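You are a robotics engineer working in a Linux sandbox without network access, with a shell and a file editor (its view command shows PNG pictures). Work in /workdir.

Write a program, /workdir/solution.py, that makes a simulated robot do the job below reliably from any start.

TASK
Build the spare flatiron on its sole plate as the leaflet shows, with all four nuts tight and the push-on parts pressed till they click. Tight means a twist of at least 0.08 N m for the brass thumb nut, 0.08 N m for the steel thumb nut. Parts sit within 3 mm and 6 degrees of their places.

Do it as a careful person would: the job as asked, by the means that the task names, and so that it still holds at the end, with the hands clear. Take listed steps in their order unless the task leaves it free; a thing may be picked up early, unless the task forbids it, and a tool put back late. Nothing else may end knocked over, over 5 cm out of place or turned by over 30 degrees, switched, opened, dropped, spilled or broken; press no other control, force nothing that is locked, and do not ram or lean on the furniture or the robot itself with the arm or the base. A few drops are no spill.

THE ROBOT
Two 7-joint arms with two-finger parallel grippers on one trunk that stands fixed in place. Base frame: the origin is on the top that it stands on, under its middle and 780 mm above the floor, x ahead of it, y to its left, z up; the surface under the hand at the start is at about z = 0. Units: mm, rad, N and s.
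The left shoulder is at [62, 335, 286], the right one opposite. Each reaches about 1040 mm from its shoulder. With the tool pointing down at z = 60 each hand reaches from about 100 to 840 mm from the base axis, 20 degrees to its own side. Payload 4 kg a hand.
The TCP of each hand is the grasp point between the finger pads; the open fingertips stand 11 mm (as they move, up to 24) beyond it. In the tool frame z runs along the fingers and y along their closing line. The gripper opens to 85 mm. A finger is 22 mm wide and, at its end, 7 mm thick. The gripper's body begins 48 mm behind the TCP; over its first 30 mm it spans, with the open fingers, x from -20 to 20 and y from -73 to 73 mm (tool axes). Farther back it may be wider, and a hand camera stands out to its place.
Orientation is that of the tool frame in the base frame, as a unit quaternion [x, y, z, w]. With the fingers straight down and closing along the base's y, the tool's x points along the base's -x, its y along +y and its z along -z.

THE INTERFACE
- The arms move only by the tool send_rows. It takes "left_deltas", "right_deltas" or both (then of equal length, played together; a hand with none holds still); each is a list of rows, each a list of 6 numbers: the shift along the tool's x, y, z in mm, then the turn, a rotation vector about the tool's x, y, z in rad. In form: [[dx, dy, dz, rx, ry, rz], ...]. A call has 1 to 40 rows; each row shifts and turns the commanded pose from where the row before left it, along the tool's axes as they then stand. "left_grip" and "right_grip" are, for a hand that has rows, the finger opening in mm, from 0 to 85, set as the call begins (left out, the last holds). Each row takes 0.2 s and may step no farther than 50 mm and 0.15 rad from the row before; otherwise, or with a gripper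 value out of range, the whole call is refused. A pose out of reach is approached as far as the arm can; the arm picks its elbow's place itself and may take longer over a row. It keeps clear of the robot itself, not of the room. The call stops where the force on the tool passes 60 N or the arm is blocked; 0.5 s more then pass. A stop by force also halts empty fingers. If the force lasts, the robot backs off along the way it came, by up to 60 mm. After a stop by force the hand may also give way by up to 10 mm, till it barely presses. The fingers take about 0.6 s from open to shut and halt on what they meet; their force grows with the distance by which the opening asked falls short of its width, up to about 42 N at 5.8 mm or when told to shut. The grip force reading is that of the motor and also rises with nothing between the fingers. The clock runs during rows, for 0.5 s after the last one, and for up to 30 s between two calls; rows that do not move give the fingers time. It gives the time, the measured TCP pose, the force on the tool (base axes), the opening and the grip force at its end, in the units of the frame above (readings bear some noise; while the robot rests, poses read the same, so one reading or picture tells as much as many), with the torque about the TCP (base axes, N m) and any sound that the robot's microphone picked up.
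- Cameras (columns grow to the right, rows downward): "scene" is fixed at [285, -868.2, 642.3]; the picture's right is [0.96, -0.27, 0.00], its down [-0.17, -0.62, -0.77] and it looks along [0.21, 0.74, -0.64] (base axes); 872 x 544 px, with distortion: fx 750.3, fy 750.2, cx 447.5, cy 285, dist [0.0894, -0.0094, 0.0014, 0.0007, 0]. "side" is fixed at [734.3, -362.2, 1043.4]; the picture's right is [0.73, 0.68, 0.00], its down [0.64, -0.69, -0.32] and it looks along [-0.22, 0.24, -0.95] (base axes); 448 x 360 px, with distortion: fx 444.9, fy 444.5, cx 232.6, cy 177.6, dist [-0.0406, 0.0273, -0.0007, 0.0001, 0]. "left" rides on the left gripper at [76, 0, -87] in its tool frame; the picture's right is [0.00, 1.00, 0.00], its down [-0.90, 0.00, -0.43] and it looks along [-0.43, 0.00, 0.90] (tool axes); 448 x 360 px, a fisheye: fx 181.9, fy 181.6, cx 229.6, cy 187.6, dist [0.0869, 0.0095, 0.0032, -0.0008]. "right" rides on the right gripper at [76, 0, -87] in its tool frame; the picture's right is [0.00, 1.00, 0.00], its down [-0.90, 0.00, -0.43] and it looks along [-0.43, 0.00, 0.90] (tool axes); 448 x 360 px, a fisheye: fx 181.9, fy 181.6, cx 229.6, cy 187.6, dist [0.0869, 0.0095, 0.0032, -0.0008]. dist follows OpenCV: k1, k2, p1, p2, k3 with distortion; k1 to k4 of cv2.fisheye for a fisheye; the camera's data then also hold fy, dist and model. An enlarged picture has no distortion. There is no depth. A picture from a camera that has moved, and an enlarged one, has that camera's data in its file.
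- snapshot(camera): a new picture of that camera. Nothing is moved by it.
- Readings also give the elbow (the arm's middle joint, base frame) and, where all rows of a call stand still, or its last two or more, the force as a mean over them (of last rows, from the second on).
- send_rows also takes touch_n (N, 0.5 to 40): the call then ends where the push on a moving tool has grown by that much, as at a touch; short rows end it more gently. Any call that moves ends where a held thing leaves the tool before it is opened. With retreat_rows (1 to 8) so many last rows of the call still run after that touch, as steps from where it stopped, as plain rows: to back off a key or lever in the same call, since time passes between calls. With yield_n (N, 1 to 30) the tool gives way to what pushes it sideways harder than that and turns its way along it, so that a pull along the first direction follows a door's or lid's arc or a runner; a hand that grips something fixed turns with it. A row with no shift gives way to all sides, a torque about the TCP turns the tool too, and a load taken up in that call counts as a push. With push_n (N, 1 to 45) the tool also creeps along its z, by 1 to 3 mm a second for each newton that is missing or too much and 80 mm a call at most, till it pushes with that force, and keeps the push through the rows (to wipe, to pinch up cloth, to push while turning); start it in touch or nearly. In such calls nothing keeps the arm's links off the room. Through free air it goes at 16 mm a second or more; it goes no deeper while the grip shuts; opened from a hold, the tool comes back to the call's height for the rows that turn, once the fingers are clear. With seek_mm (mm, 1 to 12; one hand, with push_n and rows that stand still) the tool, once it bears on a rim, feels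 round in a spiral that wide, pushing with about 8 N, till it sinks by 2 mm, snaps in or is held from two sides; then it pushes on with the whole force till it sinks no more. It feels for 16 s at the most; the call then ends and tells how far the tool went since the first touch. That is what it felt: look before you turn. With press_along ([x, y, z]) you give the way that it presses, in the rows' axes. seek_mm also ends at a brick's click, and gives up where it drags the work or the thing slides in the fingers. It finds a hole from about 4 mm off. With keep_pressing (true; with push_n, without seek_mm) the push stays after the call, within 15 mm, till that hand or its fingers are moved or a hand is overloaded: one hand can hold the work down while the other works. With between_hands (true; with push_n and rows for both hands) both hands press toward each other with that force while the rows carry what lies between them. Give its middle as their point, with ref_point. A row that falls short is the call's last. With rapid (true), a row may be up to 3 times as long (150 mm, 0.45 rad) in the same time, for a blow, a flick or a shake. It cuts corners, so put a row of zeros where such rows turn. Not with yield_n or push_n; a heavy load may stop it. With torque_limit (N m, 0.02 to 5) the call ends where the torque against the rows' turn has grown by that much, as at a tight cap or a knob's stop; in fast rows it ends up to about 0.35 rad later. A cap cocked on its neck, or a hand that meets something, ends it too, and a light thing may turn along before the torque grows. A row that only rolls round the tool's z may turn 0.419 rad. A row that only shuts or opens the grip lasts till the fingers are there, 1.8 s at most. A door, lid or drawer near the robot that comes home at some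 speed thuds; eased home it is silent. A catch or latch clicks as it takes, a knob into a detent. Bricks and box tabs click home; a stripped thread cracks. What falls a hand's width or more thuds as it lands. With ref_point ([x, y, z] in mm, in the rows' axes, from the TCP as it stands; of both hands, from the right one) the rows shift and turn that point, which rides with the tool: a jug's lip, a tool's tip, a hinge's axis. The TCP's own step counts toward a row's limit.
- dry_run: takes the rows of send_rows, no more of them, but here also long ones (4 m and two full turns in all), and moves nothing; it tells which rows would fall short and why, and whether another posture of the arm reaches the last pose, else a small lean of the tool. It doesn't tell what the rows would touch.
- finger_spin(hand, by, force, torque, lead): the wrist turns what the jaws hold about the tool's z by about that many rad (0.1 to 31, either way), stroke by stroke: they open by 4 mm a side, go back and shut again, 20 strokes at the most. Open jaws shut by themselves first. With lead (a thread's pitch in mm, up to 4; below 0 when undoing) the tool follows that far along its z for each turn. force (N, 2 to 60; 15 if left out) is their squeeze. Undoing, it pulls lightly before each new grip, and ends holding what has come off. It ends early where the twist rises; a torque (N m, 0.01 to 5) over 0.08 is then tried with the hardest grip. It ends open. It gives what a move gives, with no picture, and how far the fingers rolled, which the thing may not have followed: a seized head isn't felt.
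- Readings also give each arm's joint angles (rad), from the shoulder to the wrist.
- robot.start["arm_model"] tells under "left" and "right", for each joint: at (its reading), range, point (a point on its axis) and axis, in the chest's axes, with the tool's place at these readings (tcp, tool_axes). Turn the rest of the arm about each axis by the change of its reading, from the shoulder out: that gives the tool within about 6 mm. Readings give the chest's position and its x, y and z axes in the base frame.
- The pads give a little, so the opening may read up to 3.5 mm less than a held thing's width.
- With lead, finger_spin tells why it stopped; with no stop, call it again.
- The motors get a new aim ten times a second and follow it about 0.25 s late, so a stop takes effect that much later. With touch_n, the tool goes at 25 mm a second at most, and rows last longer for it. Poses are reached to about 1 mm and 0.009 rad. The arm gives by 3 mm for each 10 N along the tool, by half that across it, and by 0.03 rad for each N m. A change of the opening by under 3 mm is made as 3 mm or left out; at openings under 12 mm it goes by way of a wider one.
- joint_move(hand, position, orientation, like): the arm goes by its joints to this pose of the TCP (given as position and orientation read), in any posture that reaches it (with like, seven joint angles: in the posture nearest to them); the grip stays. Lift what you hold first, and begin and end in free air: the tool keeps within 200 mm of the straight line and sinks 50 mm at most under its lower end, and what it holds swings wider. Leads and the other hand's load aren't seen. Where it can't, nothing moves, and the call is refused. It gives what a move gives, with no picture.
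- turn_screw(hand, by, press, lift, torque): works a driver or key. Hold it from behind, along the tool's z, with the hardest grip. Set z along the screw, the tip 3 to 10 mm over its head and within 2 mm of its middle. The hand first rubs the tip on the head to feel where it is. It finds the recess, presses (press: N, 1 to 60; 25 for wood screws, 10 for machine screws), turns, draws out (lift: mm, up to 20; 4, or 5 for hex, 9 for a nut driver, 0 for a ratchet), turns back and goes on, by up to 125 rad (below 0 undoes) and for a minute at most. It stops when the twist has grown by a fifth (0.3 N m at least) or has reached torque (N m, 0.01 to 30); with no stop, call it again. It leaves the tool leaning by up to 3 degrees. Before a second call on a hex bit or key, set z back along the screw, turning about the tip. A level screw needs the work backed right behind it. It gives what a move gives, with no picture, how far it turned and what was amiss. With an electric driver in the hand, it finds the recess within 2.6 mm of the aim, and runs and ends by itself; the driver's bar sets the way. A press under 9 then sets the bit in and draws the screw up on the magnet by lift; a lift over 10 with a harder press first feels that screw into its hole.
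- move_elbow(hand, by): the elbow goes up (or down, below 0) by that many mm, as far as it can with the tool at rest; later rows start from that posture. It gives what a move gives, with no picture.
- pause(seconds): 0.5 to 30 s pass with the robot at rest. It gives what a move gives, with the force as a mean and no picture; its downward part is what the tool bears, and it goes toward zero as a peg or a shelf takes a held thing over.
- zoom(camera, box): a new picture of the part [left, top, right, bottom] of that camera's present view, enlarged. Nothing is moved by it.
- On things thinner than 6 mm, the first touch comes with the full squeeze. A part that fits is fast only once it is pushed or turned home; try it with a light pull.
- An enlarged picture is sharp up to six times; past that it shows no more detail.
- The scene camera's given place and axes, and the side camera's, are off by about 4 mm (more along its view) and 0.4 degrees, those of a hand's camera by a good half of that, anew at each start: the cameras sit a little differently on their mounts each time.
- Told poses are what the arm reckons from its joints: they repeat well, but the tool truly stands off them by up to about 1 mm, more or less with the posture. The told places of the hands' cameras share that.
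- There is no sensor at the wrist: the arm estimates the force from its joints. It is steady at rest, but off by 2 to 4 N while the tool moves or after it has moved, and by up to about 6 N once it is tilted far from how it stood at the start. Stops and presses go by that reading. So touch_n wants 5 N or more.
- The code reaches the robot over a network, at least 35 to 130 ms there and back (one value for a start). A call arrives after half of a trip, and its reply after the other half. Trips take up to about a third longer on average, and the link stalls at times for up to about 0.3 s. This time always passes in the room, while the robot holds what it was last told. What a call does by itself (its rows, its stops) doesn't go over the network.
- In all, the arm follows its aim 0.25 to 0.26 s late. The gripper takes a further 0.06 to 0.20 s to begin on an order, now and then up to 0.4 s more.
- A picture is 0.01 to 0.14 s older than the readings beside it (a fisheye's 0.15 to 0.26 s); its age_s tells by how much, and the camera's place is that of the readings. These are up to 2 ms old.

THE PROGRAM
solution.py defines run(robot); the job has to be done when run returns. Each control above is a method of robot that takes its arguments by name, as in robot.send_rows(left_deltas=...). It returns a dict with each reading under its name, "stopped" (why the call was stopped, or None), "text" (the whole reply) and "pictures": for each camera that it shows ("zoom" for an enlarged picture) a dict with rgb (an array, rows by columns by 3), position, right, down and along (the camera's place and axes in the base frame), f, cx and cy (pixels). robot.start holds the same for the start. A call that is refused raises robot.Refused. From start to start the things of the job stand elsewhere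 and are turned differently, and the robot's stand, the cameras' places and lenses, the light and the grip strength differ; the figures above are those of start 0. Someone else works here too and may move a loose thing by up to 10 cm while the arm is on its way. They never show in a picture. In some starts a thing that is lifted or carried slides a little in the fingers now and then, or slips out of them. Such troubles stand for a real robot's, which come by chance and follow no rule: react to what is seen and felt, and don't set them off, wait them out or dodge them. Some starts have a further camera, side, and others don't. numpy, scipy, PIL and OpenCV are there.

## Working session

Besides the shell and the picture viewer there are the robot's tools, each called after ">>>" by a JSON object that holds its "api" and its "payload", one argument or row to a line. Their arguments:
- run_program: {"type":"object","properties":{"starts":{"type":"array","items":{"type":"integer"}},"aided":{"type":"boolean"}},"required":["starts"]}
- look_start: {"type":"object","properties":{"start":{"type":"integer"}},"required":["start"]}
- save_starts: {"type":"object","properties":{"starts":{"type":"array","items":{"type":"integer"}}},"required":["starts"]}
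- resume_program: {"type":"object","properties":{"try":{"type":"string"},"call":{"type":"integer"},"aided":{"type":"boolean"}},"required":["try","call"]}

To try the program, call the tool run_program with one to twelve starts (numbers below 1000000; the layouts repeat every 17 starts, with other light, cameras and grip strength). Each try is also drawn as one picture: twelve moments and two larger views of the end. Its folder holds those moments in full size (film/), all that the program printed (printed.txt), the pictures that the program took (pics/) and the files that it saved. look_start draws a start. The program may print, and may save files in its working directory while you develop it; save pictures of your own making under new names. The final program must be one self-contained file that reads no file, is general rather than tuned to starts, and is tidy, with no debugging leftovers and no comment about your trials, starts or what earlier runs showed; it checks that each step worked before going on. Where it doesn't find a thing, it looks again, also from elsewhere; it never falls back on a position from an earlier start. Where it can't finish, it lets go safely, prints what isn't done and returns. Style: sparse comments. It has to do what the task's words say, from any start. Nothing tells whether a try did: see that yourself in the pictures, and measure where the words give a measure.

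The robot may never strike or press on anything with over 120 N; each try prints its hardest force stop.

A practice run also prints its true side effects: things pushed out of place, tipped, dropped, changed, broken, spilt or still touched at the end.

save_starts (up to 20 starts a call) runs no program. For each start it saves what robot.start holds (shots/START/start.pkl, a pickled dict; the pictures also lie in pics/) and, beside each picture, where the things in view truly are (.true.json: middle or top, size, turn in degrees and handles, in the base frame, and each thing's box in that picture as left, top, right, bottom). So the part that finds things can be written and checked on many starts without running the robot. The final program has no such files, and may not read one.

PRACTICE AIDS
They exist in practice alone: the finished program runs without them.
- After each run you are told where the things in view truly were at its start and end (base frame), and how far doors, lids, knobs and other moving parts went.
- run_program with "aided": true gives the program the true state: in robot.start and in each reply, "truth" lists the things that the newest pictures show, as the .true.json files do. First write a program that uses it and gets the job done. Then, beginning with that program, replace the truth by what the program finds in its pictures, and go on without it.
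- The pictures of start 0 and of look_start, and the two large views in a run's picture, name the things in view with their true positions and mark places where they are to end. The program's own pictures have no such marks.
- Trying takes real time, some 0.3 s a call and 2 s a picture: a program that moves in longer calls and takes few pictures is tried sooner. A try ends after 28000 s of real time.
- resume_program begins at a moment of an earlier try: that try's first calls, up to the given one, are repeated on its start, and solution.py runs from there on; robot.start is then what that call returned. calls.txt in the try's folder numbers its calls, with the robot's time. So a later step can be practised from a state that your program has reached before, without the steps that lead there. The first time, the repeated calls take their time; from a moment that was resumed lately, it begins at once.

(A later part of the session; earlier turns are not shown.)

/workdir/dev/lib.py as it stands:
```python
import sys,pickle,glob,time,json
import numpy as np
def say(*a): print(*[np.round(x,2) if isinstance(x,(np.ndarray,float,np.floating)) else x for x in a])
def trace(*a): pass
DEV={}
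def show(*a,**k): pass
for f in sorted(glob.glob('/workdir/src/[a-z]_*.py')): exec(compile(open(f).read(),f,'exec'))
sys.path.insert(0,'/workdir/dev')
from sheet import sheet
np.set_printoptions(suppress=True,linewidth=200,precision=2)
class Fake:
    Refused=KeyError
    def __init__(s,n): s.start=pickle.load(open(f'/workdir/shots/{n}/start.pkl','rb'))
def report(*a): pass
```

View /workdir/runs/025_start57/film.png

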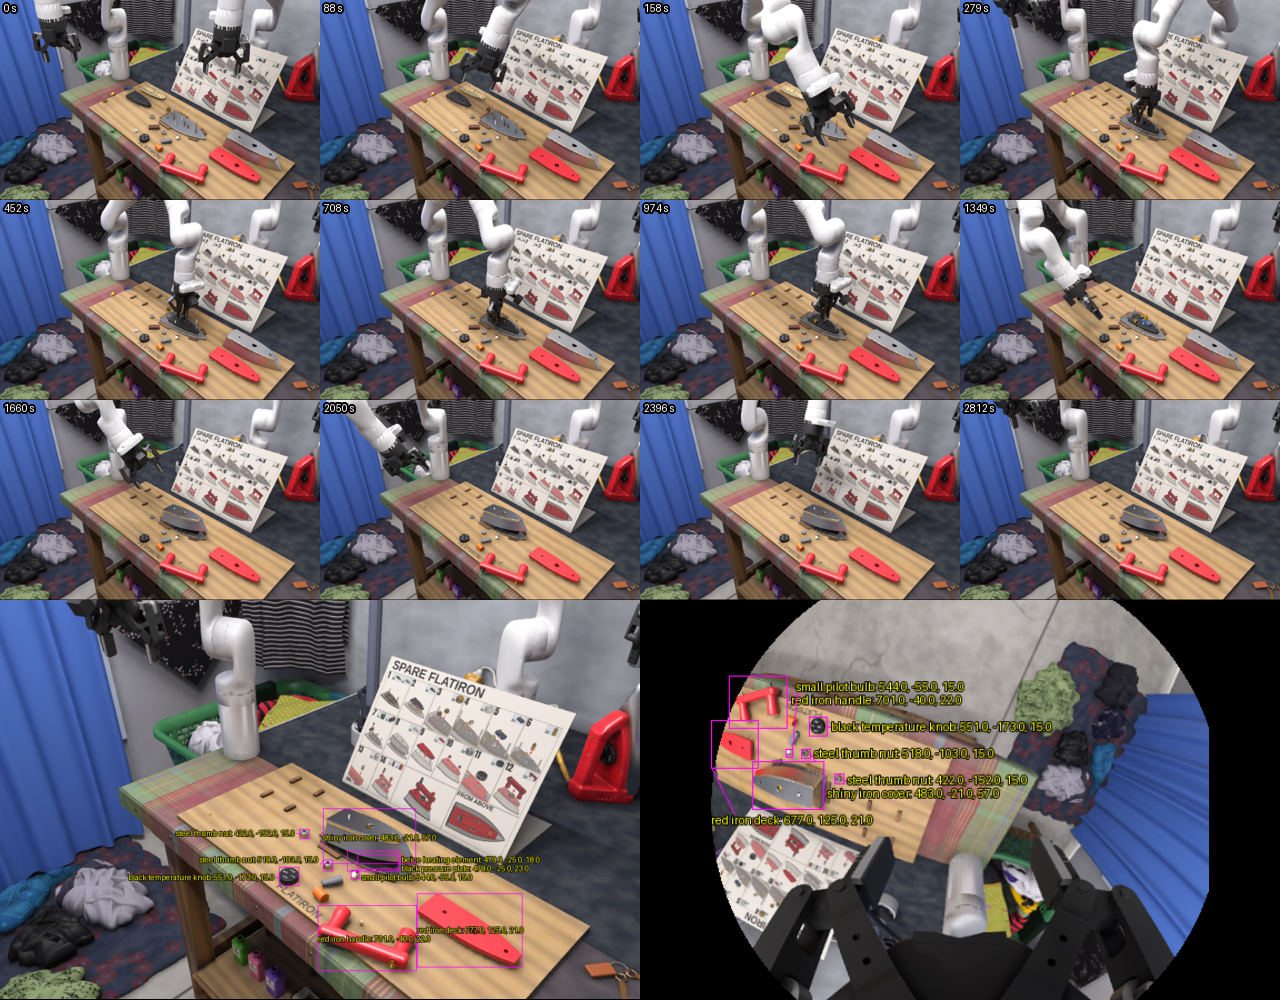

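```bash
cd /workdir && awk '/===== spindle/{p=1} /===== cover/{p=0} p' runs/025_start57/log.txt | cut -c1-300; cat src/h_job.py
```

```text
[596 1112s] ===== spindle real 2651 cpu 234
[608 1141s] close 2  spindle:64/t90 | leads cpu 245
[608 1141s]    views #43 close
[614 1156s] measure spindle [-1.18  0.21 -1.26] [-0.   -0.    0.17] [np.float64(0.84)] 90.0
[614 1156s]    views #44 pick spindle
[614 1156s] plan False right w 12 tool [-0.67  0.22 -0.71] tips -7.59 merit 1.07 lean 90.0 goal [-0.    0.71  0.71  0.    0.71 -0.71]
[619 1162s] grip 11.9 46.3 [0.5 1.1 1.5] [-0.28  0.2  -0.34]
[622 1165s] REFUSED right [ 250.4 -343.6  166.1] [ 0.24  0.63  0.65  1.98 -0.26  1.46 -2.86] [607.55 -15.86 165.98] [ 0.17  0.99 -0.    1.45 -1.09  0.9   2.2 ] it found no way there; nothing moved
[622 1165s] REFUSED right [ 250.4 -343.6  166.1] [ 0.24  0.63  0.65  1.98 -0.26  1.46 -2.86] [607.55 -15.86 165.98] {} it found no way there; nothing moved
[622 1165s] TROUBLE spindle the arm found no way
[627 1170s] REFUSED right [ 250.4 -343.3  225.9] [ 0.28  0.51  0.69  1.92 -0.21  1.62 -2.91] [607.62 -15.86 165.98] [ 0.17  0.99  0.    1.45 -1.09  0.91  2.2 ] it found no way there; nothing moved
[627 1170s] REFUSED right [ 250.4 -343.3  225.9] [ 0.28  0.51  0.69  1.92 -0.21  1.62 -2.91] [607.62 -15.86 165.98] {} it found no way there; nothing moved
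[627 1170s] TROUBLE spindle the arm found no way
[632 1175s] REFUSED right [ 250.7 -343.2  259.7] [ 0.3   0.45  0.7   1.87 -0.18  1.72 -2.94] [607.62 -15.86 165.98] [ 0.17  0.99  0.    1.45 -1.09  0.91  2.2 ] it found no way there; nothing moved
[632 1175s] REFUSED right [ 250.7 -343.2  259.7] [ 0.3   0.45  0.7   1.87 -0.18  1.72 -2.94] [607.62 -15.86 165.98] {} it found no way there; nothing moved
[632 1175s] TROUBLE spindle the arm found no way
[637 1179s] REFUSED right [ 250.7 -343.2  259.7] [ 0.3   0.45  0.7   1.87 -0.18  1.72 -2.94] [607.62 -15.86 165.98] [ 0.17  0.99  0.    1.45 -1.09  0.91  2.2 ] it found no way there; nothing moved
[637 1179s] REFUSED right [ 250.7 -343.2  259.7] [ 0.3   0.45  0.7   1.87 -0.18  1.72 -2.94] [607.62 -15.86 165.98] {} it found no way there; nothing moved
[637 1179s] TROUBLE spindle the arm found no way
[642 1182s] REFUSED right [ 250.7 -343.2  259.7] [ 0.3   0.45  0.7   1.87 -0.18  1.72 -2.94] [607.62 -15.86 165.98] [ 0.17  0.99  0.    1.45 -1.09  0.91  2.2 ] it found no way there; nothing moved
[642 1182s] REFUSED right [ 250.7 -343.2  259.7] [ 0.3   0.45  0.7   1.87 -0.18  1.72 -2.94] [607.62 -15.86 165.98] {} it found no way there; nothing moved
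[642 1182s] TROUBLE spindle the arm found no way
[647 1186s] REFUSED right [ 250.9 -343.2  260.7] [ 0.3   0.45  0.71  1.87 -0.18  1.72 -2.94] [607.62 -15.86 165.98] [ 0.17  0.99  0.    1.45 -1.09  0.91  2.2 ] it found no way there; nothing moved
[647 1186s] REFUSED right [ 250.9 -343.2  260.7] [ 0.3   0.45  0.71  1.87 -0.18  1.72 -2.94] [607.62 -15.86 165.98] {} it found no way there; nothing moved
[647 1186s] TROUBLE spindle the arm found no way
[652 1189s] REFUSED right [ 250.9 -343.2  260.7] [ 0.3   0.45  0.71  1.87 -0.18  1.72 -2.94] [607.62 -15.86 165.98] [ 0.17  0.99  0.    1.45 -1.09  0.91  2.2 ] it found no way there; nothing moved
[652 1189s] REFUSED right [ 250.9 -343.2  260.7] [ 0.3   0.45  0.71  1.87 -0.18  1.72 -2.94] [607.62 -15.86 165.98] {} it found no way there; nothing moved
[652 1189s] TROUBLE spindle the arm found no way
[657 1193s] REFUSED right [ 250.9 -343.2  260.7] [ 0.3   0.45  0.71  1.87 -0.18  1.72 -2.94] [607.62 -15.86 165.98] [ 0.17  0.99  0.    1.45 -1.09  0.91  2.2 ] it found no way there; nothing moved
[657 1193s] REFUSED right [ 250.9 -343.2  260.7] [ 0.3   0.45  0.71  1.87 -0.18  1.72 -2.94] [607.62 -15.86 165.98] {} it found no way there; nothing moved
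[657 1193s] TROUBLE spindle the arm found no way
[662 1196s] REFUSED right [ 250.9 -343.2  260.7] [ 0.3   0.45  0.71  1.87 -0.18  1.72 -2.94] [607.62 -15.86 165.98] [ 0.17  0.99  0.    1.45 -1.09  0.91  2.2 ] it found no way there; nothing moved
[662 1196s] REFUSED right [ 250.9 -343.2  260.7] [ 0.3   0.45  0.71  1.87 -0.18  1.72 -2.94] [607.62 -15.86 165.98] {} it found no way there; nothing moved
[662 1196s] TROUBLE spindle the arm found no way
[667 1200s] REFUSED right [ 250.9 -343.2  260.7] [ 0.3   0.45  0.71  1.87 -0.18  1.72 -2.94] [607.62 -15.86 165.98] [ 0.17  0.99  0.    1.45 -1.09  0.91  2.2 ] it found no way there; nothing moved
[667 1200s] REFUSED right [ 250.9 -343.2  260.7] [ 0.3   0.45  0.71  1.87 -0.18  1.72 -2.94] [607.62 -15.86 165.98] {} it found no way there; nothing moved
[667 1200s] TROUBLE spindle the arm found no way
[672 1204s] REFUSED right [ 250.9 -343.2  260.7] [ 0.3   0.45  0.71  1.87 -0.18  1.72 -2.94] [607.62 -15.86 165.98] [ 0.17  0.99  0.    1.45 -1.09  0.91  2.2 ] it found no way there; nothing moved
[676 1217s]   held [-0.39 -0.11 -0.06] [-0.02  0.17  0.02] 0.68 11.9
[676 1217s]   held [-0.38 -0.12 -0.1 ] [-0.02  2.04  0.02] 0.7 11.9
[676 1217s]    views #45 held spindle
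[678 1220s] put down [ 0.54  0.43 -0.67] [0.1 1.5 1.8]
[692 1243s] realign pressure plate [0.83, 0.73] 0.44 0.0
[692 1243s]    views #46 realign
[701 1254s] review 2  spindle:65/t90 | leads cpu 256
[701 1254s]    views #47 review
[710 1271s] close 2  spindle:73/t90 | leads cpu 262
[710 1271s]    views #48 close
[716 1283s] measure spindle [ 0.28 -0.25 -0.16] [-0.    0.    1.05] [np.float64(0.73)] 90.0
[716 1283s]    views #49 pick spindle
[716 1283s] plan True right w 12 tool [ 0.    0.21 -0.98] tips 4.24 merit 5.37 lean 0.0 goal [-0.1   0.18  0.98 -0.48  0.85 -0.21]
[721 1288s] grip 11.6 45.2 [ 1.1 -0.2  1.8] [ 0.04 -0.68  0.06]
[721 1288s] sight [array([-11.,  36., -50.]), array([-11., -36., -50.])] [1. 1.] 21.48 16
[730 1304s] pins [1.03 1.86 0.51] [-6.95  5.41 -0.05] 0.73 2
[730 1304s]    views #50 pins spindle
[733 1306s]   held [-0.04 -0.02  0.02] [0.01 0.53 0.06] 0.75 11.6
[733 1306s]   held [-0.01 -0.03  0.03] [0.02 0.92 0.08] 0.75 11.6
[733 1306s]    views #51 held spindle
[735 1309s] touch [-0.07  0.28  1.53] [0.3 3.3 3.3]
[736 1310s]   press 8 [-0.4 -0.7  5.1] [-0.53 -0.35 -2.64] [ 0.2  0.1 -0.3] 11.6 tips [ 0.19  0.12 -0.21]
[737 1312s]   press 16 [ 0.6 -0.1  9.4] [-1.46 -1.04 -6.24] [-0.4 -0.5 -0.4] 11.6 tips [-0.43 -0.46 -0.15]
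[738 1314s]   press 24 [ 0.7 -0.2 21.5] [ -2.61  -1.76 -14.24] [-0.4 -0.2 -1.1] 11.9 tips [-0.43 -0.08 -0.52]
[747 1324s] inspect [ 0.3  -0.1   1.78] [-0.57  0.26 -0.15] 0.88
[747 1324s]    views #52 inspect spindle
[752 1331s] top [ 0.03  0.35 -6.65] True 5.7
[753 1332s]   press 12 [-0.6  0.1  6.9] [-0.77 -0.56 -3.96] [-0.56 -0.13  0.64] 5.7 tips [ 0.05 -0.12 -0.2 ]
[754 1334s]   press 22 [-0.8 -0.9 13.1] [-1.86 -1.16 -8.94] [-0.56  0.07  0.44] 5.7 tips [ 0.11  0.1  -0.4 ]
[755 1336s]    reply send_rows {'right_deltas': '8 rows'} |  | heard: snap
[755 1336s]   press 32 [-1.6 -1.8 25.5] [ -3.62  -2.51 -16.94] [-0.56 -0.13 -0.96] 5.7 tips [ 0.25  0.04 -1.8 ]
[764 1344s] inspect [0.56 0.94 1.22] [-2.49  0.53  0.  ] 0.4
[764 1344s]    views #53 inspect spindle
[764 1344s] ===== block real 3071 cpu 265
[770 1350s] close 2  terminal_block:75/t0 | leads cpu 276
[770 1350s]    views #54 close
[776 1366s] measure terminal block [ 0.74  0.67 -1.62] [-0.    0.    0.24] [np.float64(0.75)] 0.0
[776 1366s]    views #55 pick terminal block
[776 1366s] plan True right w 42 tool [-0. -0. -1.] tips 2.5 merit 7.0 lean 0.0 goal [ 0.72  0.7  -0.   -0.   -0.   -1.  ]
[781 1371s] grip 42.1 45.2 [-0.3 -1.1 -0.6] [ 0.04  0.32 -0.32]
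[781 1371s] sight [array([ -0., -55.,  -0.]), array([-55.,  -0.,   0.])] [1. 1.] 30.46 18
[788 1380s] pins [-0.59 -0.61  0.75] [0.   0.   0.29] 0.8 2
[788 1380s]    views #56 pins terminal block
[791 1382s]   held [-0.8  -0.01 -0.61] [ 0.08  0.54 -0.12] 0.76 42.1
[791 1382s]   held [-0.35 -0.02 -1.29] [ 0.08  0.67 -0.11] 0.77 42.1
[791 1382s]    views #57 held terminal block
[793 1385s] touch [-0.56 -0.53 -1.98] [-1.5  0.3  5.5]
[801 1391s] inspect [ 0.46  0.4  -0.5 ] [ 0.82 -0.63 -0.61] 0.77
[801 1391s]    views #58 inspect terminal block
[801 1391s] ===== fuse real 3149 cpu 278
[811 1404s] close 2  fuse:68/t90 | leads bulb:51 cpu 286
[811 1404s]    views #59 close
[811 1404s]   end fuse 0.57 0.23
[811 1404s]   end fuse -0.57 0.52
[820 1422s] measure fuse [ 0.28  0.13 -0.79] [-0.   -0.    1.48] [np.float64(0.79)] 90.0
[820 1422s]    views #60 pick fuse
[820 1422s] plan False right w 12 tool [-0.28  0.27 -0.92] tips -3.32 merit 2.68 lean 20.3 goal [-0.34 -0.59 -0.73  0.36  0.63 -0.69]
[825 1428s] grip 11.6 45.9 [1.3 1.1 0.4] [ 0.06  0.15 -0.  ]
[830 1439s]   held [0.68 0.03 0.27] [-0.01  0.25  0.01] 0.74 11.6
[830 1439s]   held [ 2.4   0.09 -1.93] [-0.   -1.74  0.01] 0.82 11.6
[830 1439s]    views #61 held fuse
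[832 1442s] put down [0.05 0.74 0.5 ] [-1.1  1.4  2.1]
[843 1456s] close 2  fuse:78/t0 | leads cpu 289
[843 1456s]    views #62 close
[843 1456s]   end fuse 0.91 0.01
[843 1456s]   end fuse 0.94 0.03
[849 1462s] measure fuse [ 0.35 -0.17 -0.04] [-0.  0.  0.] [np.float64(0.83)] 0.0
[849 1462s]    views #63 pick fuse
[849 1462s] plan True right w 12 tool [-0.  0. -1.] tips 1.0 merit 6.45 lean 0.0 goal [ 0.72  0.7  -0.   -0.   -0.   -1.  ]
[854 1467s] grip 11.6 46.0 [ 0.  -0.1  3.4] [ 0.05 -0.2   0.09]
[854 1467s] sight [array([ 0., 36.,  0.]), array([-36., -36.,  -0.])] [1. 1.] 31.76 18
[860 1474s] pins [0.79 0.02 0.26] [-0. -0. -0.] 0.9 2
[860 1474s]    views #64 pins fuse
[863 1476s]   held [ 0.08 -0.03  0.01] [ 0.02 -0.3  -0.  ] 0.76 11.6
[863 1476s]   held [-0.09 -0.03  0.55] [-0.    8.28 -0.  ] 0.58 11.6
[863 1476s]    views #65 held fuse
[865 1479s] touch [0.04 0.25 3.81] [-0.3 -0.6  0.8]
[866 1480s]   press 8 [-1.  -0.5  5.3] [-0.52 -0.36 -2.64] [ 0.   0.  -0.1] 11.6 tips [ 0.   0.  -0.1]
[867 1482s]   press 16 [-1.1  0.1 10.7] [-1.37 -0.92 -6.17] [-0.2  0.  -0.6] 11.6 tips [-0.13  0.08 -0.6 ]
[868 1484s]    reply send_rows {'right_deltas': '7 rows'} |  | heard: snap
[868 1484s]   press 24 [ 0.4  0.2 18.6] [ -2.79  -1.92 -13.1 ] [-0.3 -0.3 -3.6] 11.6 tips [-0.11 -0.12 -3.6 ]
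[877 1491s] inspect [-0.13 -0.27  0.34] [-0.11 -0.04  0.07] 0.91
[877 1491s]    views #66 inspect fuse


class Builder(Scout):
    def __init__(self, rig):
        super().__init__(rig)
        self.built, self.silent, self.clicks, self.threaded, self.tried = {}, [], 0, False, []

    def seat_of(self, step):
        return (self.built[step.host] if step.host else self.sole).pose @ step.seat

    @property
    def clicked(self):
        return self.rig.clicks > self.clicks

    def observe(self, arm, kind, T):
        if kind.large:
            spots = [((x, 0, kind.size[2] * (0.5 if kind is HANDLE else 1)), 46 if kind is HANDLE else 40) for x in (48, -52)]
        else:
            spots = [(kind.middle, kind.radius + 9)]
        return [view for point, radius in spots for view in self.look(arm, carry(T, point), radius)]

    def views_from(self, arm, body, hover, opening):
        """Pictures of the body from beside the hover pose and from it."""
        aside = self.vantage(arm, hover, [(-55, 0, -10), (0, 50, -10), (0, -50, -10), (0, 0, -60)], opening)
        self.take_over(arm)
        views = []
        for T in [*aside[:1], hover]:
            self.travel(arm, T, grip=opening, still=3)
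            views += self.observe(arm, body.kind, body.pose)
        return views

    # Planning

    def plan_seat(self, step, body):
        kind = body.kind
        straight = kind.turns or kind.fit == 'screw' or body.tilt < 0.7

        def wanted(hold, way):
            fits = angle(way, -Z) < 0.01 if straight else 0.6 < angle(way, -Z) < 1.6
            return Z if fits and hold is kind.holds[0] else None

        def goals(grasp):
            spins = [0, np.pi][:kind.turns] or HEADINGS
            return np.array([self.seat_of(step) @ pose(turn(Z, a)) @ grasp.spin for a in spins]), 0

        grasps = [g for g in self.world.grasps(body, wanted, 9) if g.tips[:, 2].min() > GAP - 0.05]
        return self.world.choose(grasps, goals, self.active, step.rise + 12)

    def spots(self, body):
        """Free places on the board, well within reach."""
        world = self.world
        hx, hy = BOARD_HALF - 45 - 0.4 * body.kind.radius
        places = carry(world.board.pose, [(x, y, 0) for x in np.arange(-hx, hx, 20) for y in np.arange(-hy, hy, 20)])
        free = np.min([b.shape.distance(carry(inv(b.pose), places + [0, 0, 4])) for b in world.bodies + self.leads if b is not body], 0)
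        away = np.linalg.norm(places - self.sole.pose[:3, 3], axis=1)
        chosen = []
        for k in np.argsort(away / 12 - np.minimum(free - body.kind.radius, 45)):
            if len(chosen) < 4 and all(np.linalg.norm(places[k] - c) > 70 for c in chosen):
                chosen.append(places[k])
        return chosen

    def spare_goals(self, body, R):
        """For a grasp, the free places at which it can put the part down turned to R, and their bonus."""
        kind, world = body.kind, self.world
        places = np.array([resting(kind, turn(Z, a) @ R, p) for p in self.spots(body) for a in HEADINGS[::2]])
        free = world.clearance(places, kind.balls, bodies=[b for b in world.bodies if b is not body], cap=20)
        bonus = np.where(free > 12, -0.2 * (np.arange(len(places)) // 12), -99)
        if abs(R[2, 2]) < 0.5:
            ways = unit(-places[:, :3, 2] - Z)
            lines = unit(np.cross(ways, Z))
            hands = np.array([pose(np.c_[np.cross(y, z), y, z], T[:3, 3]) for y, z, T in zip(lines, ways, places)])
            bonus += 5 * np.max([world.postures(arm, hands @ pose(turn(Z, a)))[1]
                                 for arm in self.rig.arms for a in (0, np.pi)], 0) - 5

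        def goals(grasp):
            here = places @ pose(swing(leaning(kind, R, (grasp.spin @ grasp.inner)[:3, 2]), R[2])) @ grasp.spin
            lowest = carry(here[0], kind.shape.corners)[:, 2].min()
            drop = max(0, lowest + GAP - carry(here[0], grasp.tips)[:, 2].min())
            return np.array([lifted(T, world.floors[1] - lowest + drop) for T in here]), bonus - 0.3 * drop - 99 * (drop > 4)

        return goals

    def plan_move(self, body, R):
        """A grasp and a free place to put the part down, turned to R."""
        def wanted(hold, way):
            spin = turn(Z, heading(way) * (body.kind.turns == 0))
            up = spin @ leaning(body.kind, R, way @ spin)
            if body.kind.turns == 0:
                fits = abs(angle(way, -Z) - angle(up, Z)) < 1.0 and (hold.line is None or abs(R[2, 2]) < 0.5)
            else:
                fits = abs(hold.line @ R[2]) < 0.1 and angle(way, -up) < 1.0
            return up if fits else None

        grasps = self.world.grasps(body, wanted, 0.5 * (R[2, 2] > 0.9))
        return self.world.choose(grasps, self.spare_goals(body, R), self.active, 30)

    def plan(self, step, body):
        """The next grasp, and whether it takes the part to its seat; if not, nearer to upright or to a handier place."""
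        grasp = self.plan_seat(step, body)
        if grasp:
            return grasp, True
        now, poor = at_rest(body.kind, body.pose[:3, :3])[2, 2], None
        for R in sorted(rests(body.kind), key=lambda R: -R[2, 2]):
< truncated lines 225-375 >
...et_aside()
        self.realign()
        if body and body not in self.iron:
            self.forget([body])
            self.look_round(body.middle, body.kind, [body])

    # Seating

    def sight_pins(self, pins, hover, screens):
        """Two poses near the hover from which the pins show past the fingers and the held part."""
        grasp = self.held
        arm, body, width = grasp.arm, grasp.body, grasp.hold.width
        out = 28 + 0.65 * (body.kind.size[1] if body.kind.large else width)
        offsets = [(x, y, z) for x in (0, -out) for y in (0, out, -out) for z in (0, -20, -45)]
        places = self.vantage(arm, hover, offsets, width)
        if not len(places):
            raise Trouble('there is no room to look at its pins')
        marks = (pins[:, None] + np.vstack([ring(circle(6, 6), z) for z in (5, 0, -3)])).reshape(-1, 3)
        seen = []
        for T in places:
            lens = View(arm.lens, T @ arm.mount, [(finger_screen(round(width)), T, 1.5), (body.shape, T @ inv(grasp.inner), 1.5)])
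            seen.append(np.mean(lens.shows(marks, screens) & (unit(marks - lens.eye) @ lens.camera[:3, 2] > 0.55)))
        rays = (places @ arm.mount)[:, :3, 3] - pins.mean(0)
        merit = 4 * np.array(seen) - np.linalg.norm(rays, axis=1) / 150 - np.linalg.norm((places - hover)[:, :3, 3], axis=1) / 150
        pairs = merit + merit[:, None] + 4 * np.minimum(np.arccos(np.clip(unit(rays) @ unit(rays).T, -1, 1)), 0.55)
        pair = list(np.unravel_index(pairs.argmax(), pairs.shape))
        say('sight', [(inv(hover) @ T)[:3, 3].round() for T in places[pair]], np.array(seen)[pair], np.degrees(angle(*rays[pair])), len(places))  #dev
        return sorted(places[pair], key=lambda T: apart(T, arm.aim)[0])

    def aim_at_pins(self, step, spin):
        """Looks at the pins from two sides and fits the pose of the part that bears them."""
        grasp = self.held
        arm, body = grasp.arm, grasp.body
        host = self.built[step.host] if step.host else self.sole
        hover = lifted(self.seat_of(step) @ spin, step.rise + 12) @ grasp.inner
        pins, screens, views = carry(host.pose, step.pins - [0, 0, 4]), self.screens(host, body), []
        spots = [(pin, 16) for pin in pins]
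        if 0 < np.linalg.norm(pins[0] - pins[-1]) < 40:
            spots = [(pins.mean(0), 26)]
        for T in self.sight_pins(pins, hover, screens):
            self.travel(arm, T, still=3)
            for view in [view for spot in spots for view in self.look(arm, *spot)]:
                view.screens.append((body.shape, view.tool @ inv(grasp.inner), 1.0))
                views.append(view)
        pivot = step.pins.mean(0)
        score, T = refit(host, views, screens, pivot, 0.01 if len(step.pins) > 1 else 1e-4)
        say('pins', carry(T, pivot) - carry(host.pose, pivot), np.degrees(rotvec(T[:3, :3] @ host.pose[:3, :3].T)), score, len(views))  #dev
        show('pins ' + body.kind.name, views, [(host, T)], screens)  #dev
        if score < 0.3:
            raise Trouble('its pins are not where they were')
        R, root = swing(T[:3, 2], host.pose[:3, 2]) @ T[:3, :3], pivot + [7, 0, -7]
        self.displace(self.iron, pose(R, carry(T, root) - R @ root) @ inv(host.pose))

    def seat(self, step):
        """Lowers the held part over its pins and lets go once it is on them."""
        grasp = self.held
        arm, kind = grasp.arm, step.kind
        spin = pose((inv(self.seat_of(step)) @ grasp.goal)[:3, :3])
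        for last in (False, True):
            self.aim_at_pins(step, spin)
            home = self.seat_of(step) @ spin
            self.travel(arm, lifted(home, step.rise + 8) @ grasp.inner, still=3)
            if not self.check_hold():
                raise Trouble('the part slid in the fingers')
            self.go(arm, lifted(home, step.rise + 3) @ grasp.inner, step=4)
            deep = 2.0 if kind.fit == 'loose' else step.rise + (1 if kind is FUSE else -2.5)
            for force in (6, 10):
                arm.move(lifted(home, -4) @ grasp.inner, step=4, touch_n=force)
                height = (arm.pose @ inv(grasp.inner) - home)[2, 3]
                say('touch', (arm.pose @ inv(grasp.inner) - home)[:3, 3], arm.reading('contact_force'))  #dev
                if height < deep:
                    break
            if not self.clicked and not self.holding():
                raise Trouble('the part left the fingers')
            if kind.fit == 'push' and height < deep and not self.clicked:
                arm.press((8, 16, 24))
            if self.clicked or height < deep or last and height < step.rise - (0.5 if kind.fit == 'push' else 3):
                self.iron.append(grasp.body)
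                return self.let_go()
            self.go(arm, lifted(home, step.rise + 12) @ grasp.inner, step=6)
        raise Trouble('it does not go over its pins')

    def is_on(self, step, body, highest):
        """Whether the part is on its pins, the right way round, and at most so far above its seat."""
        T = inv(self.seat_of(step)) @ body.pose
        yaw = wrap(body.kind.turns * heading(T[:3, 0])) / max(body.kind.turns, 1)
        lean = angle(T[:3, 2], Z) - 1.5 * body.kind.droop
        return np.hypot(*T[:2, 3]) < 4.5 and -3 < T[2, 3] < highest and max(lean, abs(yaw)) < 0.1

    def over(self, body, width, lift):
        """The handiest arm and downward pose with the fingertips so far over the part's top, or as near as is free."""
        top = carry(body.pose, (0, 0, 64 if body.kind is HANDLE else body.kind.size[2])) + (tip(width) + lift) * Z
        raises = np.repeat([0, 15, 30, 45, 60] if lift else [0], len(HEADINGS))
        poses = np.array([pose(downward(a), top + h * Z) for a, h in zip(np.resize(HEADINGS, len(raises)), raises)])
        free = self.world.clearance(poses, gripper_balls(width, width), [] if lift else [body], 8) / 2 - raises / 20
        options = []
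        for arm in self.rig.arms:
            merit = 2 * self.world.postures(arm, poses)[1] + free - [0.4 * apart(arm.aim, T)[1] for T in poses]
            options.append((merit.max() + (arm is self.active), arm, poses[merit.argmax()]))
        return max(options, key=lambda o: o[0])[1:]

    def inspect(self, step, body, arm, hover, opening):
        """Fits the pose of a part that should be on its pins; gives its height over its seat."""
        views, screens = self.views_from(arm, body, hover, opening), self.screens(body)
        seat, was = self.seat_of(step), body.pose
        if body.kind.turns != 1:
            spin = heading((inv(seat) @ body.pose)[:3, 0])
            seat = seat @ pose(turn(Z, np.pi * round(spin / np.pi) if body.kind.turns else spin))
        lean = 1e-3 if body.kind.fit == 'screw' else 0.02 + body.kind.droop / 3
        hanging = pose(seat[:3, :3] @ turn(Y, body.kind.droop), body.pose[:3, 3])
        fits = [fit(body.shape, T, views, (3, 2.5, 2, 1.5, 1, 0.7, 0.5, 0.5), [1.5, 1.5, 3, lean, lean, 0.02], screens=screens)
                for T in (seat, lifted(seat, 2.5), lifted(seat, 5), hanging)]
        score, body.pose = max(((support(body.shape, T, views, screens), T) for T in fits), key=lambda f: f[0])
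        say('inspect', (body.pose - seat)[:3, 3], np.degrees(rotvec(body.pose[:3, :3] @ seat[:3, :3].T)), score)  #dev
        show('inspect ' + body.kind.name, views, [(body, body.pose)], screens)  #dev
        seen = score > 0.3 and self.is_on(step, body, step.rise)
        if not seen and not self.clicked:
            body.pose = was
            if not self.threaded:
                self.iron.remove(body)
            raise Trouble('it is not on its pins')
        body.pose = pose(seat[:3, :3], (body.pose if seen else seat)[:3, 3])
        return (body.pose - seat)[2, 3]

    def press_home(self, body, pinch):
        """Presses on the part's top with the shut fingertips, or on its shoulder with its pin pinched between them."""
        arm, T = self.over(body, 0, 0)
        self.take_over(arm)
        self.travel(arm, lifted(T, 45), grip=9 * pinch, still=3)
        self.go(arm, lifted(T, 8), step=10, still=2)
        arm.move(lifted(T, -8 - 7 * pinch), step=3, touch_n=6)
        if pinch:
            arm.move(grip=0, still=3)
        say('top', (arm.pose - T)[:3, 3], pinch, arm.width)  #dev
        if not self.clicked:
            arm.press((12, 22, 32, 40, 47, 53))
        if pinch:
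            arm.move(grip=16, still=4)
        self.go(arm, lifted(T, 25), step=10)

    def fasten(self, step, body):
        """Checks that a part that is not a nut sits down, pressing it till it clicks where it has to."""
        for presses in range(4):
            height = self.inspect(step, body, *self.over(body, 50, 20), 50)
            if step.kind.fit == 'loose' or self.clicked or presses == 3:
                break
            self.press_home(body, step.kind is SPINDLE and presses != 1)
        if height > 2.5 and not self.clicked:
            self.iron.remove(body)
            raise Trouble('it stands too high')

    # Tightening

    def plan_strokes(self, body, hub, balls):
        """The arm, the first heading and the length of the longest strokes that meet nothing."""
        yaws = np.arange(63) * 2 * np.pi / 63
        poses = np.array([pose(downward(-a), hub) for a in yaws])
        free = np.min([self.world.clearance(p, balls, [body]) for p in (shift(0, 0, h) @ poses for h in (1, 12))], 0) > 2
        options = []
        for arm in self.rig.arms:
            q, room = (v[:, 0] for v in arm.solve(poses, [0.0])[:2])
            good = np.tile(free & (room > 0.45), 2)
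            for k in range(len(yaws)):
                n = min(np.argmin(np.r_[good[k:], False]) - 1, 28)
                merit = n + 12 * (arm is self.rig.arms[0]) - abs(q[(k + n // 2) % len(yaws), 6])
                if n > 5:
                    options.append((merit, arm, -yaws[k], n * yaws[1]))
        if not options:
            raise Trouble('there is no room to turn the nut')
        return max(options, key=lambda o: o[0])[1:]

    def tighten(self, step, body):
        """Runs the nut down to its seat and on till the fingers slip round it, at last under the hardest grip."""
        width, seat = step.kind.holds[0].width, self.seat_of(step)
        opening, level = width + 8, seat[2, 3] + 2 + tip(width)
        arm, yaw, stroke = self.plan_strokes(body, np.r_[body.pose[:2, 3], level], gripper_balls(opening, width))
        say('strokes', arm.side, np.degrees(yaw), stroke)  #dev
        hover = pose(downward(yaw), np.r_[body.pose[:2, 3], level + step.kind.size[2] + 14])
        height = self.inspect(step, body, arm, hover, opening)
        for _ in range(5):
            start, last = pose(downward(yaw), np.r_[body.pose[:2, 3], level]), self.threaded and height < 1.8
            self.go(arm, start, step=6)
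            due = 2 * np.pi * (max(height, 0 if self.threaded else 5) / THREAD + (1.2 if last else 0.4))
            while due > 0:
                turned = arm.roll(start, min(stroke, max(due, 1)), 0.3, width - 3)
                arm.roll(start @ pose(turn(Z, turned)), -turned, 0.3, opening)
                self.mind_elbow(arm)
                due -= max(turned, 0.3)
                nut_truth(self, arm, body, last)  #dev
            if last:
                arm.roll(start, min(stroke, 0.9), 0.06, 0)
                arm.move(grip=opening, still=4)
                nut_truth(self, arm, body, last)  #dev
            self.go(arm, lifted(arm.aim, hover[2, 3] - level), step=15)
            height = self.inspect(step, body, arm, hover, opening)
            self.threaded = self.threaded or height < 3.5
            say('nut', height, last)  #dev
            if last and height < 1.8:
                return
        raise Hopeless('a nut does not come tight')

    # The job

    def advance(self, step, body):
        """Takes the part one move nearer to its seat."""
        self.forget([b for b in self.loose if b is not body and self.sole.shape.distance(
            carry(inv(self.sole.pose), [b.middle]) * [1, 1, 0])[0] < 1])
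        if self.is_on(step, body, 2.5 if step.kind.fit == 'loose' else step.rise - 1):
            return self.iron.append(body)
        for again in (False, True):
            grasp, direct = self.plan(step, body)
            if grasp is None:
                return self.drag(body)
            self.tried = [(grasp.arm, grasp.pose, 3)]
            distance, twist = apart(grasp.arm.aim, self.hover(grasp))
            if not again or distance > 25 or twist > 0.4:
                self.measure(grasp, not again)
        say('plan', direct, grasp.arm.side, 'w', grasp.hold.width, 'tool', grasp.pose[:3, 2], 'tips', grasp.tips[:, 2].min(), 'merit', grasp.merit, 'lean', np.degrees(angle(grasp.goal[:3, 2], Z)), 'goal', (grasp.goal @ grasp.inner)[:3, [0, 2]].T.ravel())  #dev
        self.pick(grasp)
        if direct:
            self.seat(step)
        else:
            self.put_down()

    def build(self, name):
        step, body, trouble, near = LEAFLET[name], None, None, self.sole.middle
        self.threaded, self.misses, self.world.shunned = False, [], []
        self.clicks = self.rig.clicks + (step.host in self.silent)  # A host that has not clicked yet is pressed along.
        for _ in range(14):
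            try:
                if trouble:
                    self.recover(body)
                    trouble = None
                if body not in self.iron:
                    near, body = body.middle if body else near, None
                    body = self.find(step.kind, self.seat_of(step)[:3, 3], near)
                    self.advance(step, body)
                if body in self.iron:
                    (self.tighten if step.kind.fit == 'screw' else self.fasten)(step, body)
                    body.pose[2, 3] = self.seat_of(step)[2, 3]
                    self.built[name] = body
                    if step.kind.fit == 'push':
                        self.silent = [n for n in self.silent if n != step.host] if self.clicked else self.silent + [name]
                    return
            except (Trouble, self.rig.robot.Refused) as error:
                trouble, self.world.shunned, self.tried = str(error), self.world.shunned + self.tried, []
                self.misses += [body.middle] if body else []
                say('TROUBLE', name, trouble[:150])  #dev
        raise Hopeless(trouble or 'it cannot be brought upright')

    def withdraw(self):
        """Puts down whatever is held and takes both hands clear."""
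        if self.holding():
            try:
                self.set_aside()
            except Trouble:
                self.active.move(lifted(self.active.aim, -200), step=5, touch_n=8)
                self.active.grip(self.active.width + 15)
        self.held = None
        for arm in sorted(self.rig.arms, key=lambda arm: arm is not self.active):
            try:
                self.park(arm)
            except Trouble:
                arm.move(lifted(arm.aim, 100), step=10, touch_n=20)
```

```bash
cd /workdir && export OMP_NUM_THREADS=1 OPENBLAS_NUM_THREADS=1 && cat dev/v.py && awk '/===== thermostat/{p=1} /===== spindle/{p=0} p' runs/025_start57/log.txt | cut -c1-250; for s in 46 47 48 49 50 51 52 53 54 55 56 57; do echo s$s; awk '/===== thermostat/{p=1} /===== block/{p=0} p' runs/025_start$s/log.txt | grep -E ' (pins|inspect|top) ' | grep -v views | cut -c1-120; done
```

```text
"""v.py RUN cols scale "records" [n]: draws logged views with the fitted outlines -> pics/s.png (n: no outlines)"""
exec(open('/workdir/dev/lib.py').read())
def records(run):
    out=[]
    with open(sorted(glob.glob(f'/workdir/runs/{run}/views.pkl')or glob.glob(f'/workdir/runs/{run}*/views.pkl'))[0],'rb') as f:
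        while True:
            try: out.append(pickle.load(f))
            except EOFError: return out
def thaw(r):
    def scr(L,w=85): return [(finger_screen(round(w)) if n=='fingers' else globals()[n].shape,T,m) for n,T,m in L]
    vs=[]
    for d in r['views']:
        v=View(dict(d,rgb=cv2.imdecode(d['png'],1)),d['camera'],scr(d['screens'],d['width'])); v.tool,v.width,v.side=d['tool'],d['width'],d['side']; v.gains=d.get('gains'); v.subject=d.get('subject') if d.get('subject') is not None else v.eye-v.camera[:3,2]*v.eye[2]/v.camera[2,2]; vs.append(v)
    return vs,[(globals()[n],T) for n,T in r['bodies']],scr([s for s in r['screens'] if s[0]!='fingers'])
def draw(v,bodies,screens=(),label='',most=260,colour=(0,255,0)):
    im=v.rgb[...,::-1].copy()
    for k,T in bodies:
        for u in v.project(visible_edges(k.shape,T,v,[s for s in screens if s[0] is not k.shape or not np.allclose(s[1],T,atol=3)],most)[0]): cv2.circle(im,tuple(np.round(u*16).astype(int)),12,colour,-1,cv2.LINE_AA,4)
    cv2.putText(im,label,(3,16),0,0.55,(255,255,0),1); return im
if __name__=='__main__' and sys.argv[0].endswith('/v.py'):
    R=records(sys.argv[1]); ims=[]
    sel=sys.argv[4]
    for i in (eval(sel) if sel[0] in '[r' and sel[1] not in 'ie' else [i for i,r in enumerate(R) if sel in r['tag']]):
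        vs,b,s=thaw(R[i]); ims+=[draw(v,b if len(sys.argv)<6 else [],s,f"{i} {R[i]['tag']}") for v in vs]
    sheet(ims,'/workdir/pics/s.png',int(sys.argv[2]),float(sys.argv[3])); print(len(ims))
[518 983s] ===== thermostat real 2450 cpu 209
[530 1012s] close 2  thermostat:65/t18 | leads bulb:47 fuse:48 cpu 228
[530 1012s]    views #35 close
[539 1046s] measure thermostat [ 0.8   0.31 -1.44] [ 0.47 -0.15 -0.11] [np.float64(0.77)] 18.6
[539 1046s]    views #36 pick thermostat
[539 1046s] plan False right w 18 tool [-0.44 -0.45 -0.78] tips -2.9 merit 6.83 lean 22.5 goal [ 0.82  0.   -0.57 -0.57  0.   -0.82]
[544 1051s] grip 18.1 46.0 [-0.2  1.5 -0.3] [-0.33  0.03  0.21]
[547 1056s]   held [ 0.06  0.04 -0.08] [ 0.04  0.35 -0.01] 0.62 18.1
[547 1056s]   held [ 0.47  0.04 -0.63] [ 0.03  0.44 -0.01] 0.63 18.1
[547 1056s]    views #37 held thermostat
[549 1059s] put down [0.45 0.33 0.37] [-0.5  1.6  1.7]
[563 1076s] close 2  thermostat:72/t0 | leads cpu 232
[563 1076s]    views #38 close
[572 1089s] measure thermostat [0.36 0.22 1.27] [-0.   -0.    0.04] [np.float64(0.87)] 0.0
[572 1089s]    views #39 pick thermostat
[572 1089s] plan True right w 18 tool [ 0. -0. -1.] tips 1.0 merit 6.61 lean 0.0 goal [ 0.71  0.7  -0.   -0.   -0.   -1.  ]
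[577 1095s] grip 18.1 45.5 [-0.4  1.7  3.2] [ 0.32 -0.58  0.08]
[577 1095s] sight [array([ 0., 40.,  0.]), array([-40., -40.,  -0.])] [0.83 0.83] 35.35 17
[583 1101s] pins [-0.17 -0.07 -0.31] [ 0.    0.   -0.38] 0.74 2
[583 1101s]    views #40 pins thermostat
[586 1103s]   held [-0.04  0.02  0.04] [ 0.01  0.06 -0.01] 0.87 18.1
[586 1103s]   held [-0.09  0.02  0.11] [ 0.01  0.02 -0.01] 0.87 18.1
[586 1103s]    views #41 held thermostat
[588 1106s] touch [-0.09  0.21  0.38] [-0.2  1.2  1.4]
[596 1112s] inspect [-0.03 -0.12  0.93] [-6.44  5.04 -0.36] 0.91
[596 1112s]    views #42 inspect thermostat
s46
[490 889s] pins [-0.34  0.17 -0.22] [ 0.    0.   -0.76] 0.73 2
[503 900s] inspect [-0.2   0.38  0.55] [-5.59  5.62  0.05] 0.9
[535 950s] pins [1.86 1.43 0.42] [-5.61  6.26  0.02] 0.77 2
[552 970s] inspect [-0.52 -0.08  0.26] [ 0.09  0.68 -0.06] 0.9
s47
[504 974s] pins [ 0.36 -0.35  0.58] [ 0.    0.   -0.59] 0.73 2
[517 985s] inspect [0.33 0.66 0.79] [-1.57  1.   -0.09] 0.92
[547 1029s] pins [ 1.61 -0.19  1.43] [-2.21  2.13  0.  ] 0.83 2
[564 1049s] inspect [-2.03  1.04 -1.42] [-0.08  0.96  0.01] 0.91
s48
[598 1112s] pins [-0.98  0.32  0.21] [ 0.    0.   -0.73] 0.75 2
[611 1123s] inspect [0.67 0.45 0.22] [-0.1   0.69  0.27] 0.86
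[641 1162s] pins [-0.08 -0.04  0.07] [-0.34  0.68  0.01] 0.83 2
[658 1183s] inspect [-0.31  0.15  0.07] [-0.13  0.49  0.16] 0.89
s49
[605 1178s] pins [-0.01 -0.18  0.08] [ 0.   0.  -0.4] 0.79 2
[618 1190s] inspect [0.22 0.43 0.64] [-3.11  1.95  0.19] 0.88
[688 1315s] pins [ 0.76  0.55 -0.08] [-3.27  2.11 -0.  ] 0.82 2
[708 1338s] inspect [-0.45  0.25  2.3 ] [-0.08  0.03 -0.04] 0.68
[713 1346s] top [ 0.46  0.79 -7.69] True 5.8
[725 1359s] inspect [-0.84 -0.65  0.99] [ 0.07 -0.08  0.06] 0.87
s50
[574 1054s] pins [-0.07  0.13 -0.11] [ 0.    0.   -0.95] 0.79 2
[587 1065s] inspect [-0.29  0.16 -0.07] [-0.24 -0.08 -0.29] 0.91
[619 1118s] pins [ 0.36  0.1  -0.1 ] [-0.15  0.09  0.  ] 0.83 2
[637 1140s] inspect [-0.12  0.68  1.58] [-0.18  0.3  -0.04] 0.88
[642 1147s] top [ 0.31  0.18 -7.15] True 5.6
[654 1161s] inspect [-0.5  -0.09 -0.06] [ 0.18  0.17 -0.02] 0.9
s51
[538 1030s] pins [-0.06 -0.14 -0.19] [-0.   -0.   -0.48] 0.72 2
[551 1042s] inspect [-0.    0.04  0.89] [-7.49  7.77 -0.24] 0.85
[613 1155s] pins [2.7  1.97 1.02] [-7.77  7.77 -0.02] 0.74 2
[631 1177s] inspect [-0.81 -0.3  -0.18] [0.1  0.44 0.05] 0.9
s52
[567 1097s] pins [-0.02 -0.06 -0.06] [ 0.    0.   -0.81] 0.73 2
[580 1108s] inspect [0.02 0.12 0.19] [-4.36  3.02 -0.  ] 0.87
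[614 1178s] pins [0.91 1.53 0.13] [-4.21  2.75  0.  ] 0.77 2
[631 1199s] inspect [-0.68 -0.07  0.65] [ 0.14  0.59 -0.05] 0.82
s53
[529 954s] pins [0.03 0.04 0.36] [ 0.    0.   -1.12] 0.73 2
[542 964s] inspect [-0.16  0.23  1.45] [-4.63  5.63 -0.26] 0.78
[575 1030s] pins [1.81 1.18 0.73] [-4.75  5.61  0.  ] 0.77 2
[592 1050s] inspect [-0.74  0.19  0.67] [-0.19  0.42  0.12] 0.91
s54
[538 1020s] pins [-0.07 -0.27 -0.46] [ 0.   -0.   -0.53] 0.72 2
[551 1031s] inspect [0.42 0.13 1.61] [-5.56  4.06 -0.09] 0.89
[584 1102s] pins [1.11 1.35 0.83] [-5.49  4.17  0.  ] 0.79 2
[601 1123s] inspect [-0.64  0.36  1.84] [-0.11  0.21 -0.04] 0.86
[606 1130s] top [ 0.63  0.01 -7.64] True 5.5
[619 1147s] inspect [-1.85 -0.38 -0.59] [ 0.38  0.44 -0.02] 0.88
s55
[493 949s] pins [ 0.06 -0.16 -0.14] [ 0.    0.   -0.96] 0.74 2
[506 960s] inspect [0.02 0.41 1.  ] [-2.32  4.33  0.09] 0.89
[538 1012s] pins [1.39 0.63 0.29] [-2.21  4.89  0.09] 0.82 2
[556 1034s] inspect [-0.61  0.56  2.3 ] [0.02 1.38 0.03] 0.87
[561 1041s] top [ 0.13  0.2  -7.35] True 5.6
[573 1055s] inspect [-0.85 -0.46 -0.15] [0.3  0.6  0.09] 0.9
s56
[529 1006s] pins [ 0.14 -0.01 -0.04] [ 0.    0.   -1.02] 0.75 2
[542 1017s] inspect [-0.42  0.01  0.91] [-10.3    4.59  -0.25] 0.89
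[572 1075s] pins [1.31 3.47 0.99] [-10.59   4.55  -0.22] 0.77 2
[592 1099s] inspect [ 0.15 -0.92 -1.02] [-1.2   0.51 -0.13] 0.87
s57
[583 1101s] pins [-0.17 -0.07 -0.31] [ 0.    0.   -0.38] 0.74 2
[596 1112s] inspect [-0.03 -0.12  0.93] [-6.44  5.04 -0.36] 0.91
[730 1304s] pins [1.03 1.86 0.51] [-6.95  5.41 -0.05] 0.73 2
[747 1324s] inspect [ 0.3  -0.1   1.78] [-0.57  0.26 -0.15] 0.88
[752 1331s] top [ 0.03  0.35 -6.65] True 5.7
[764 1344s] inspect [0.56 0.94 1.22] [-2.49  0.53  0.  ] 0.4
```

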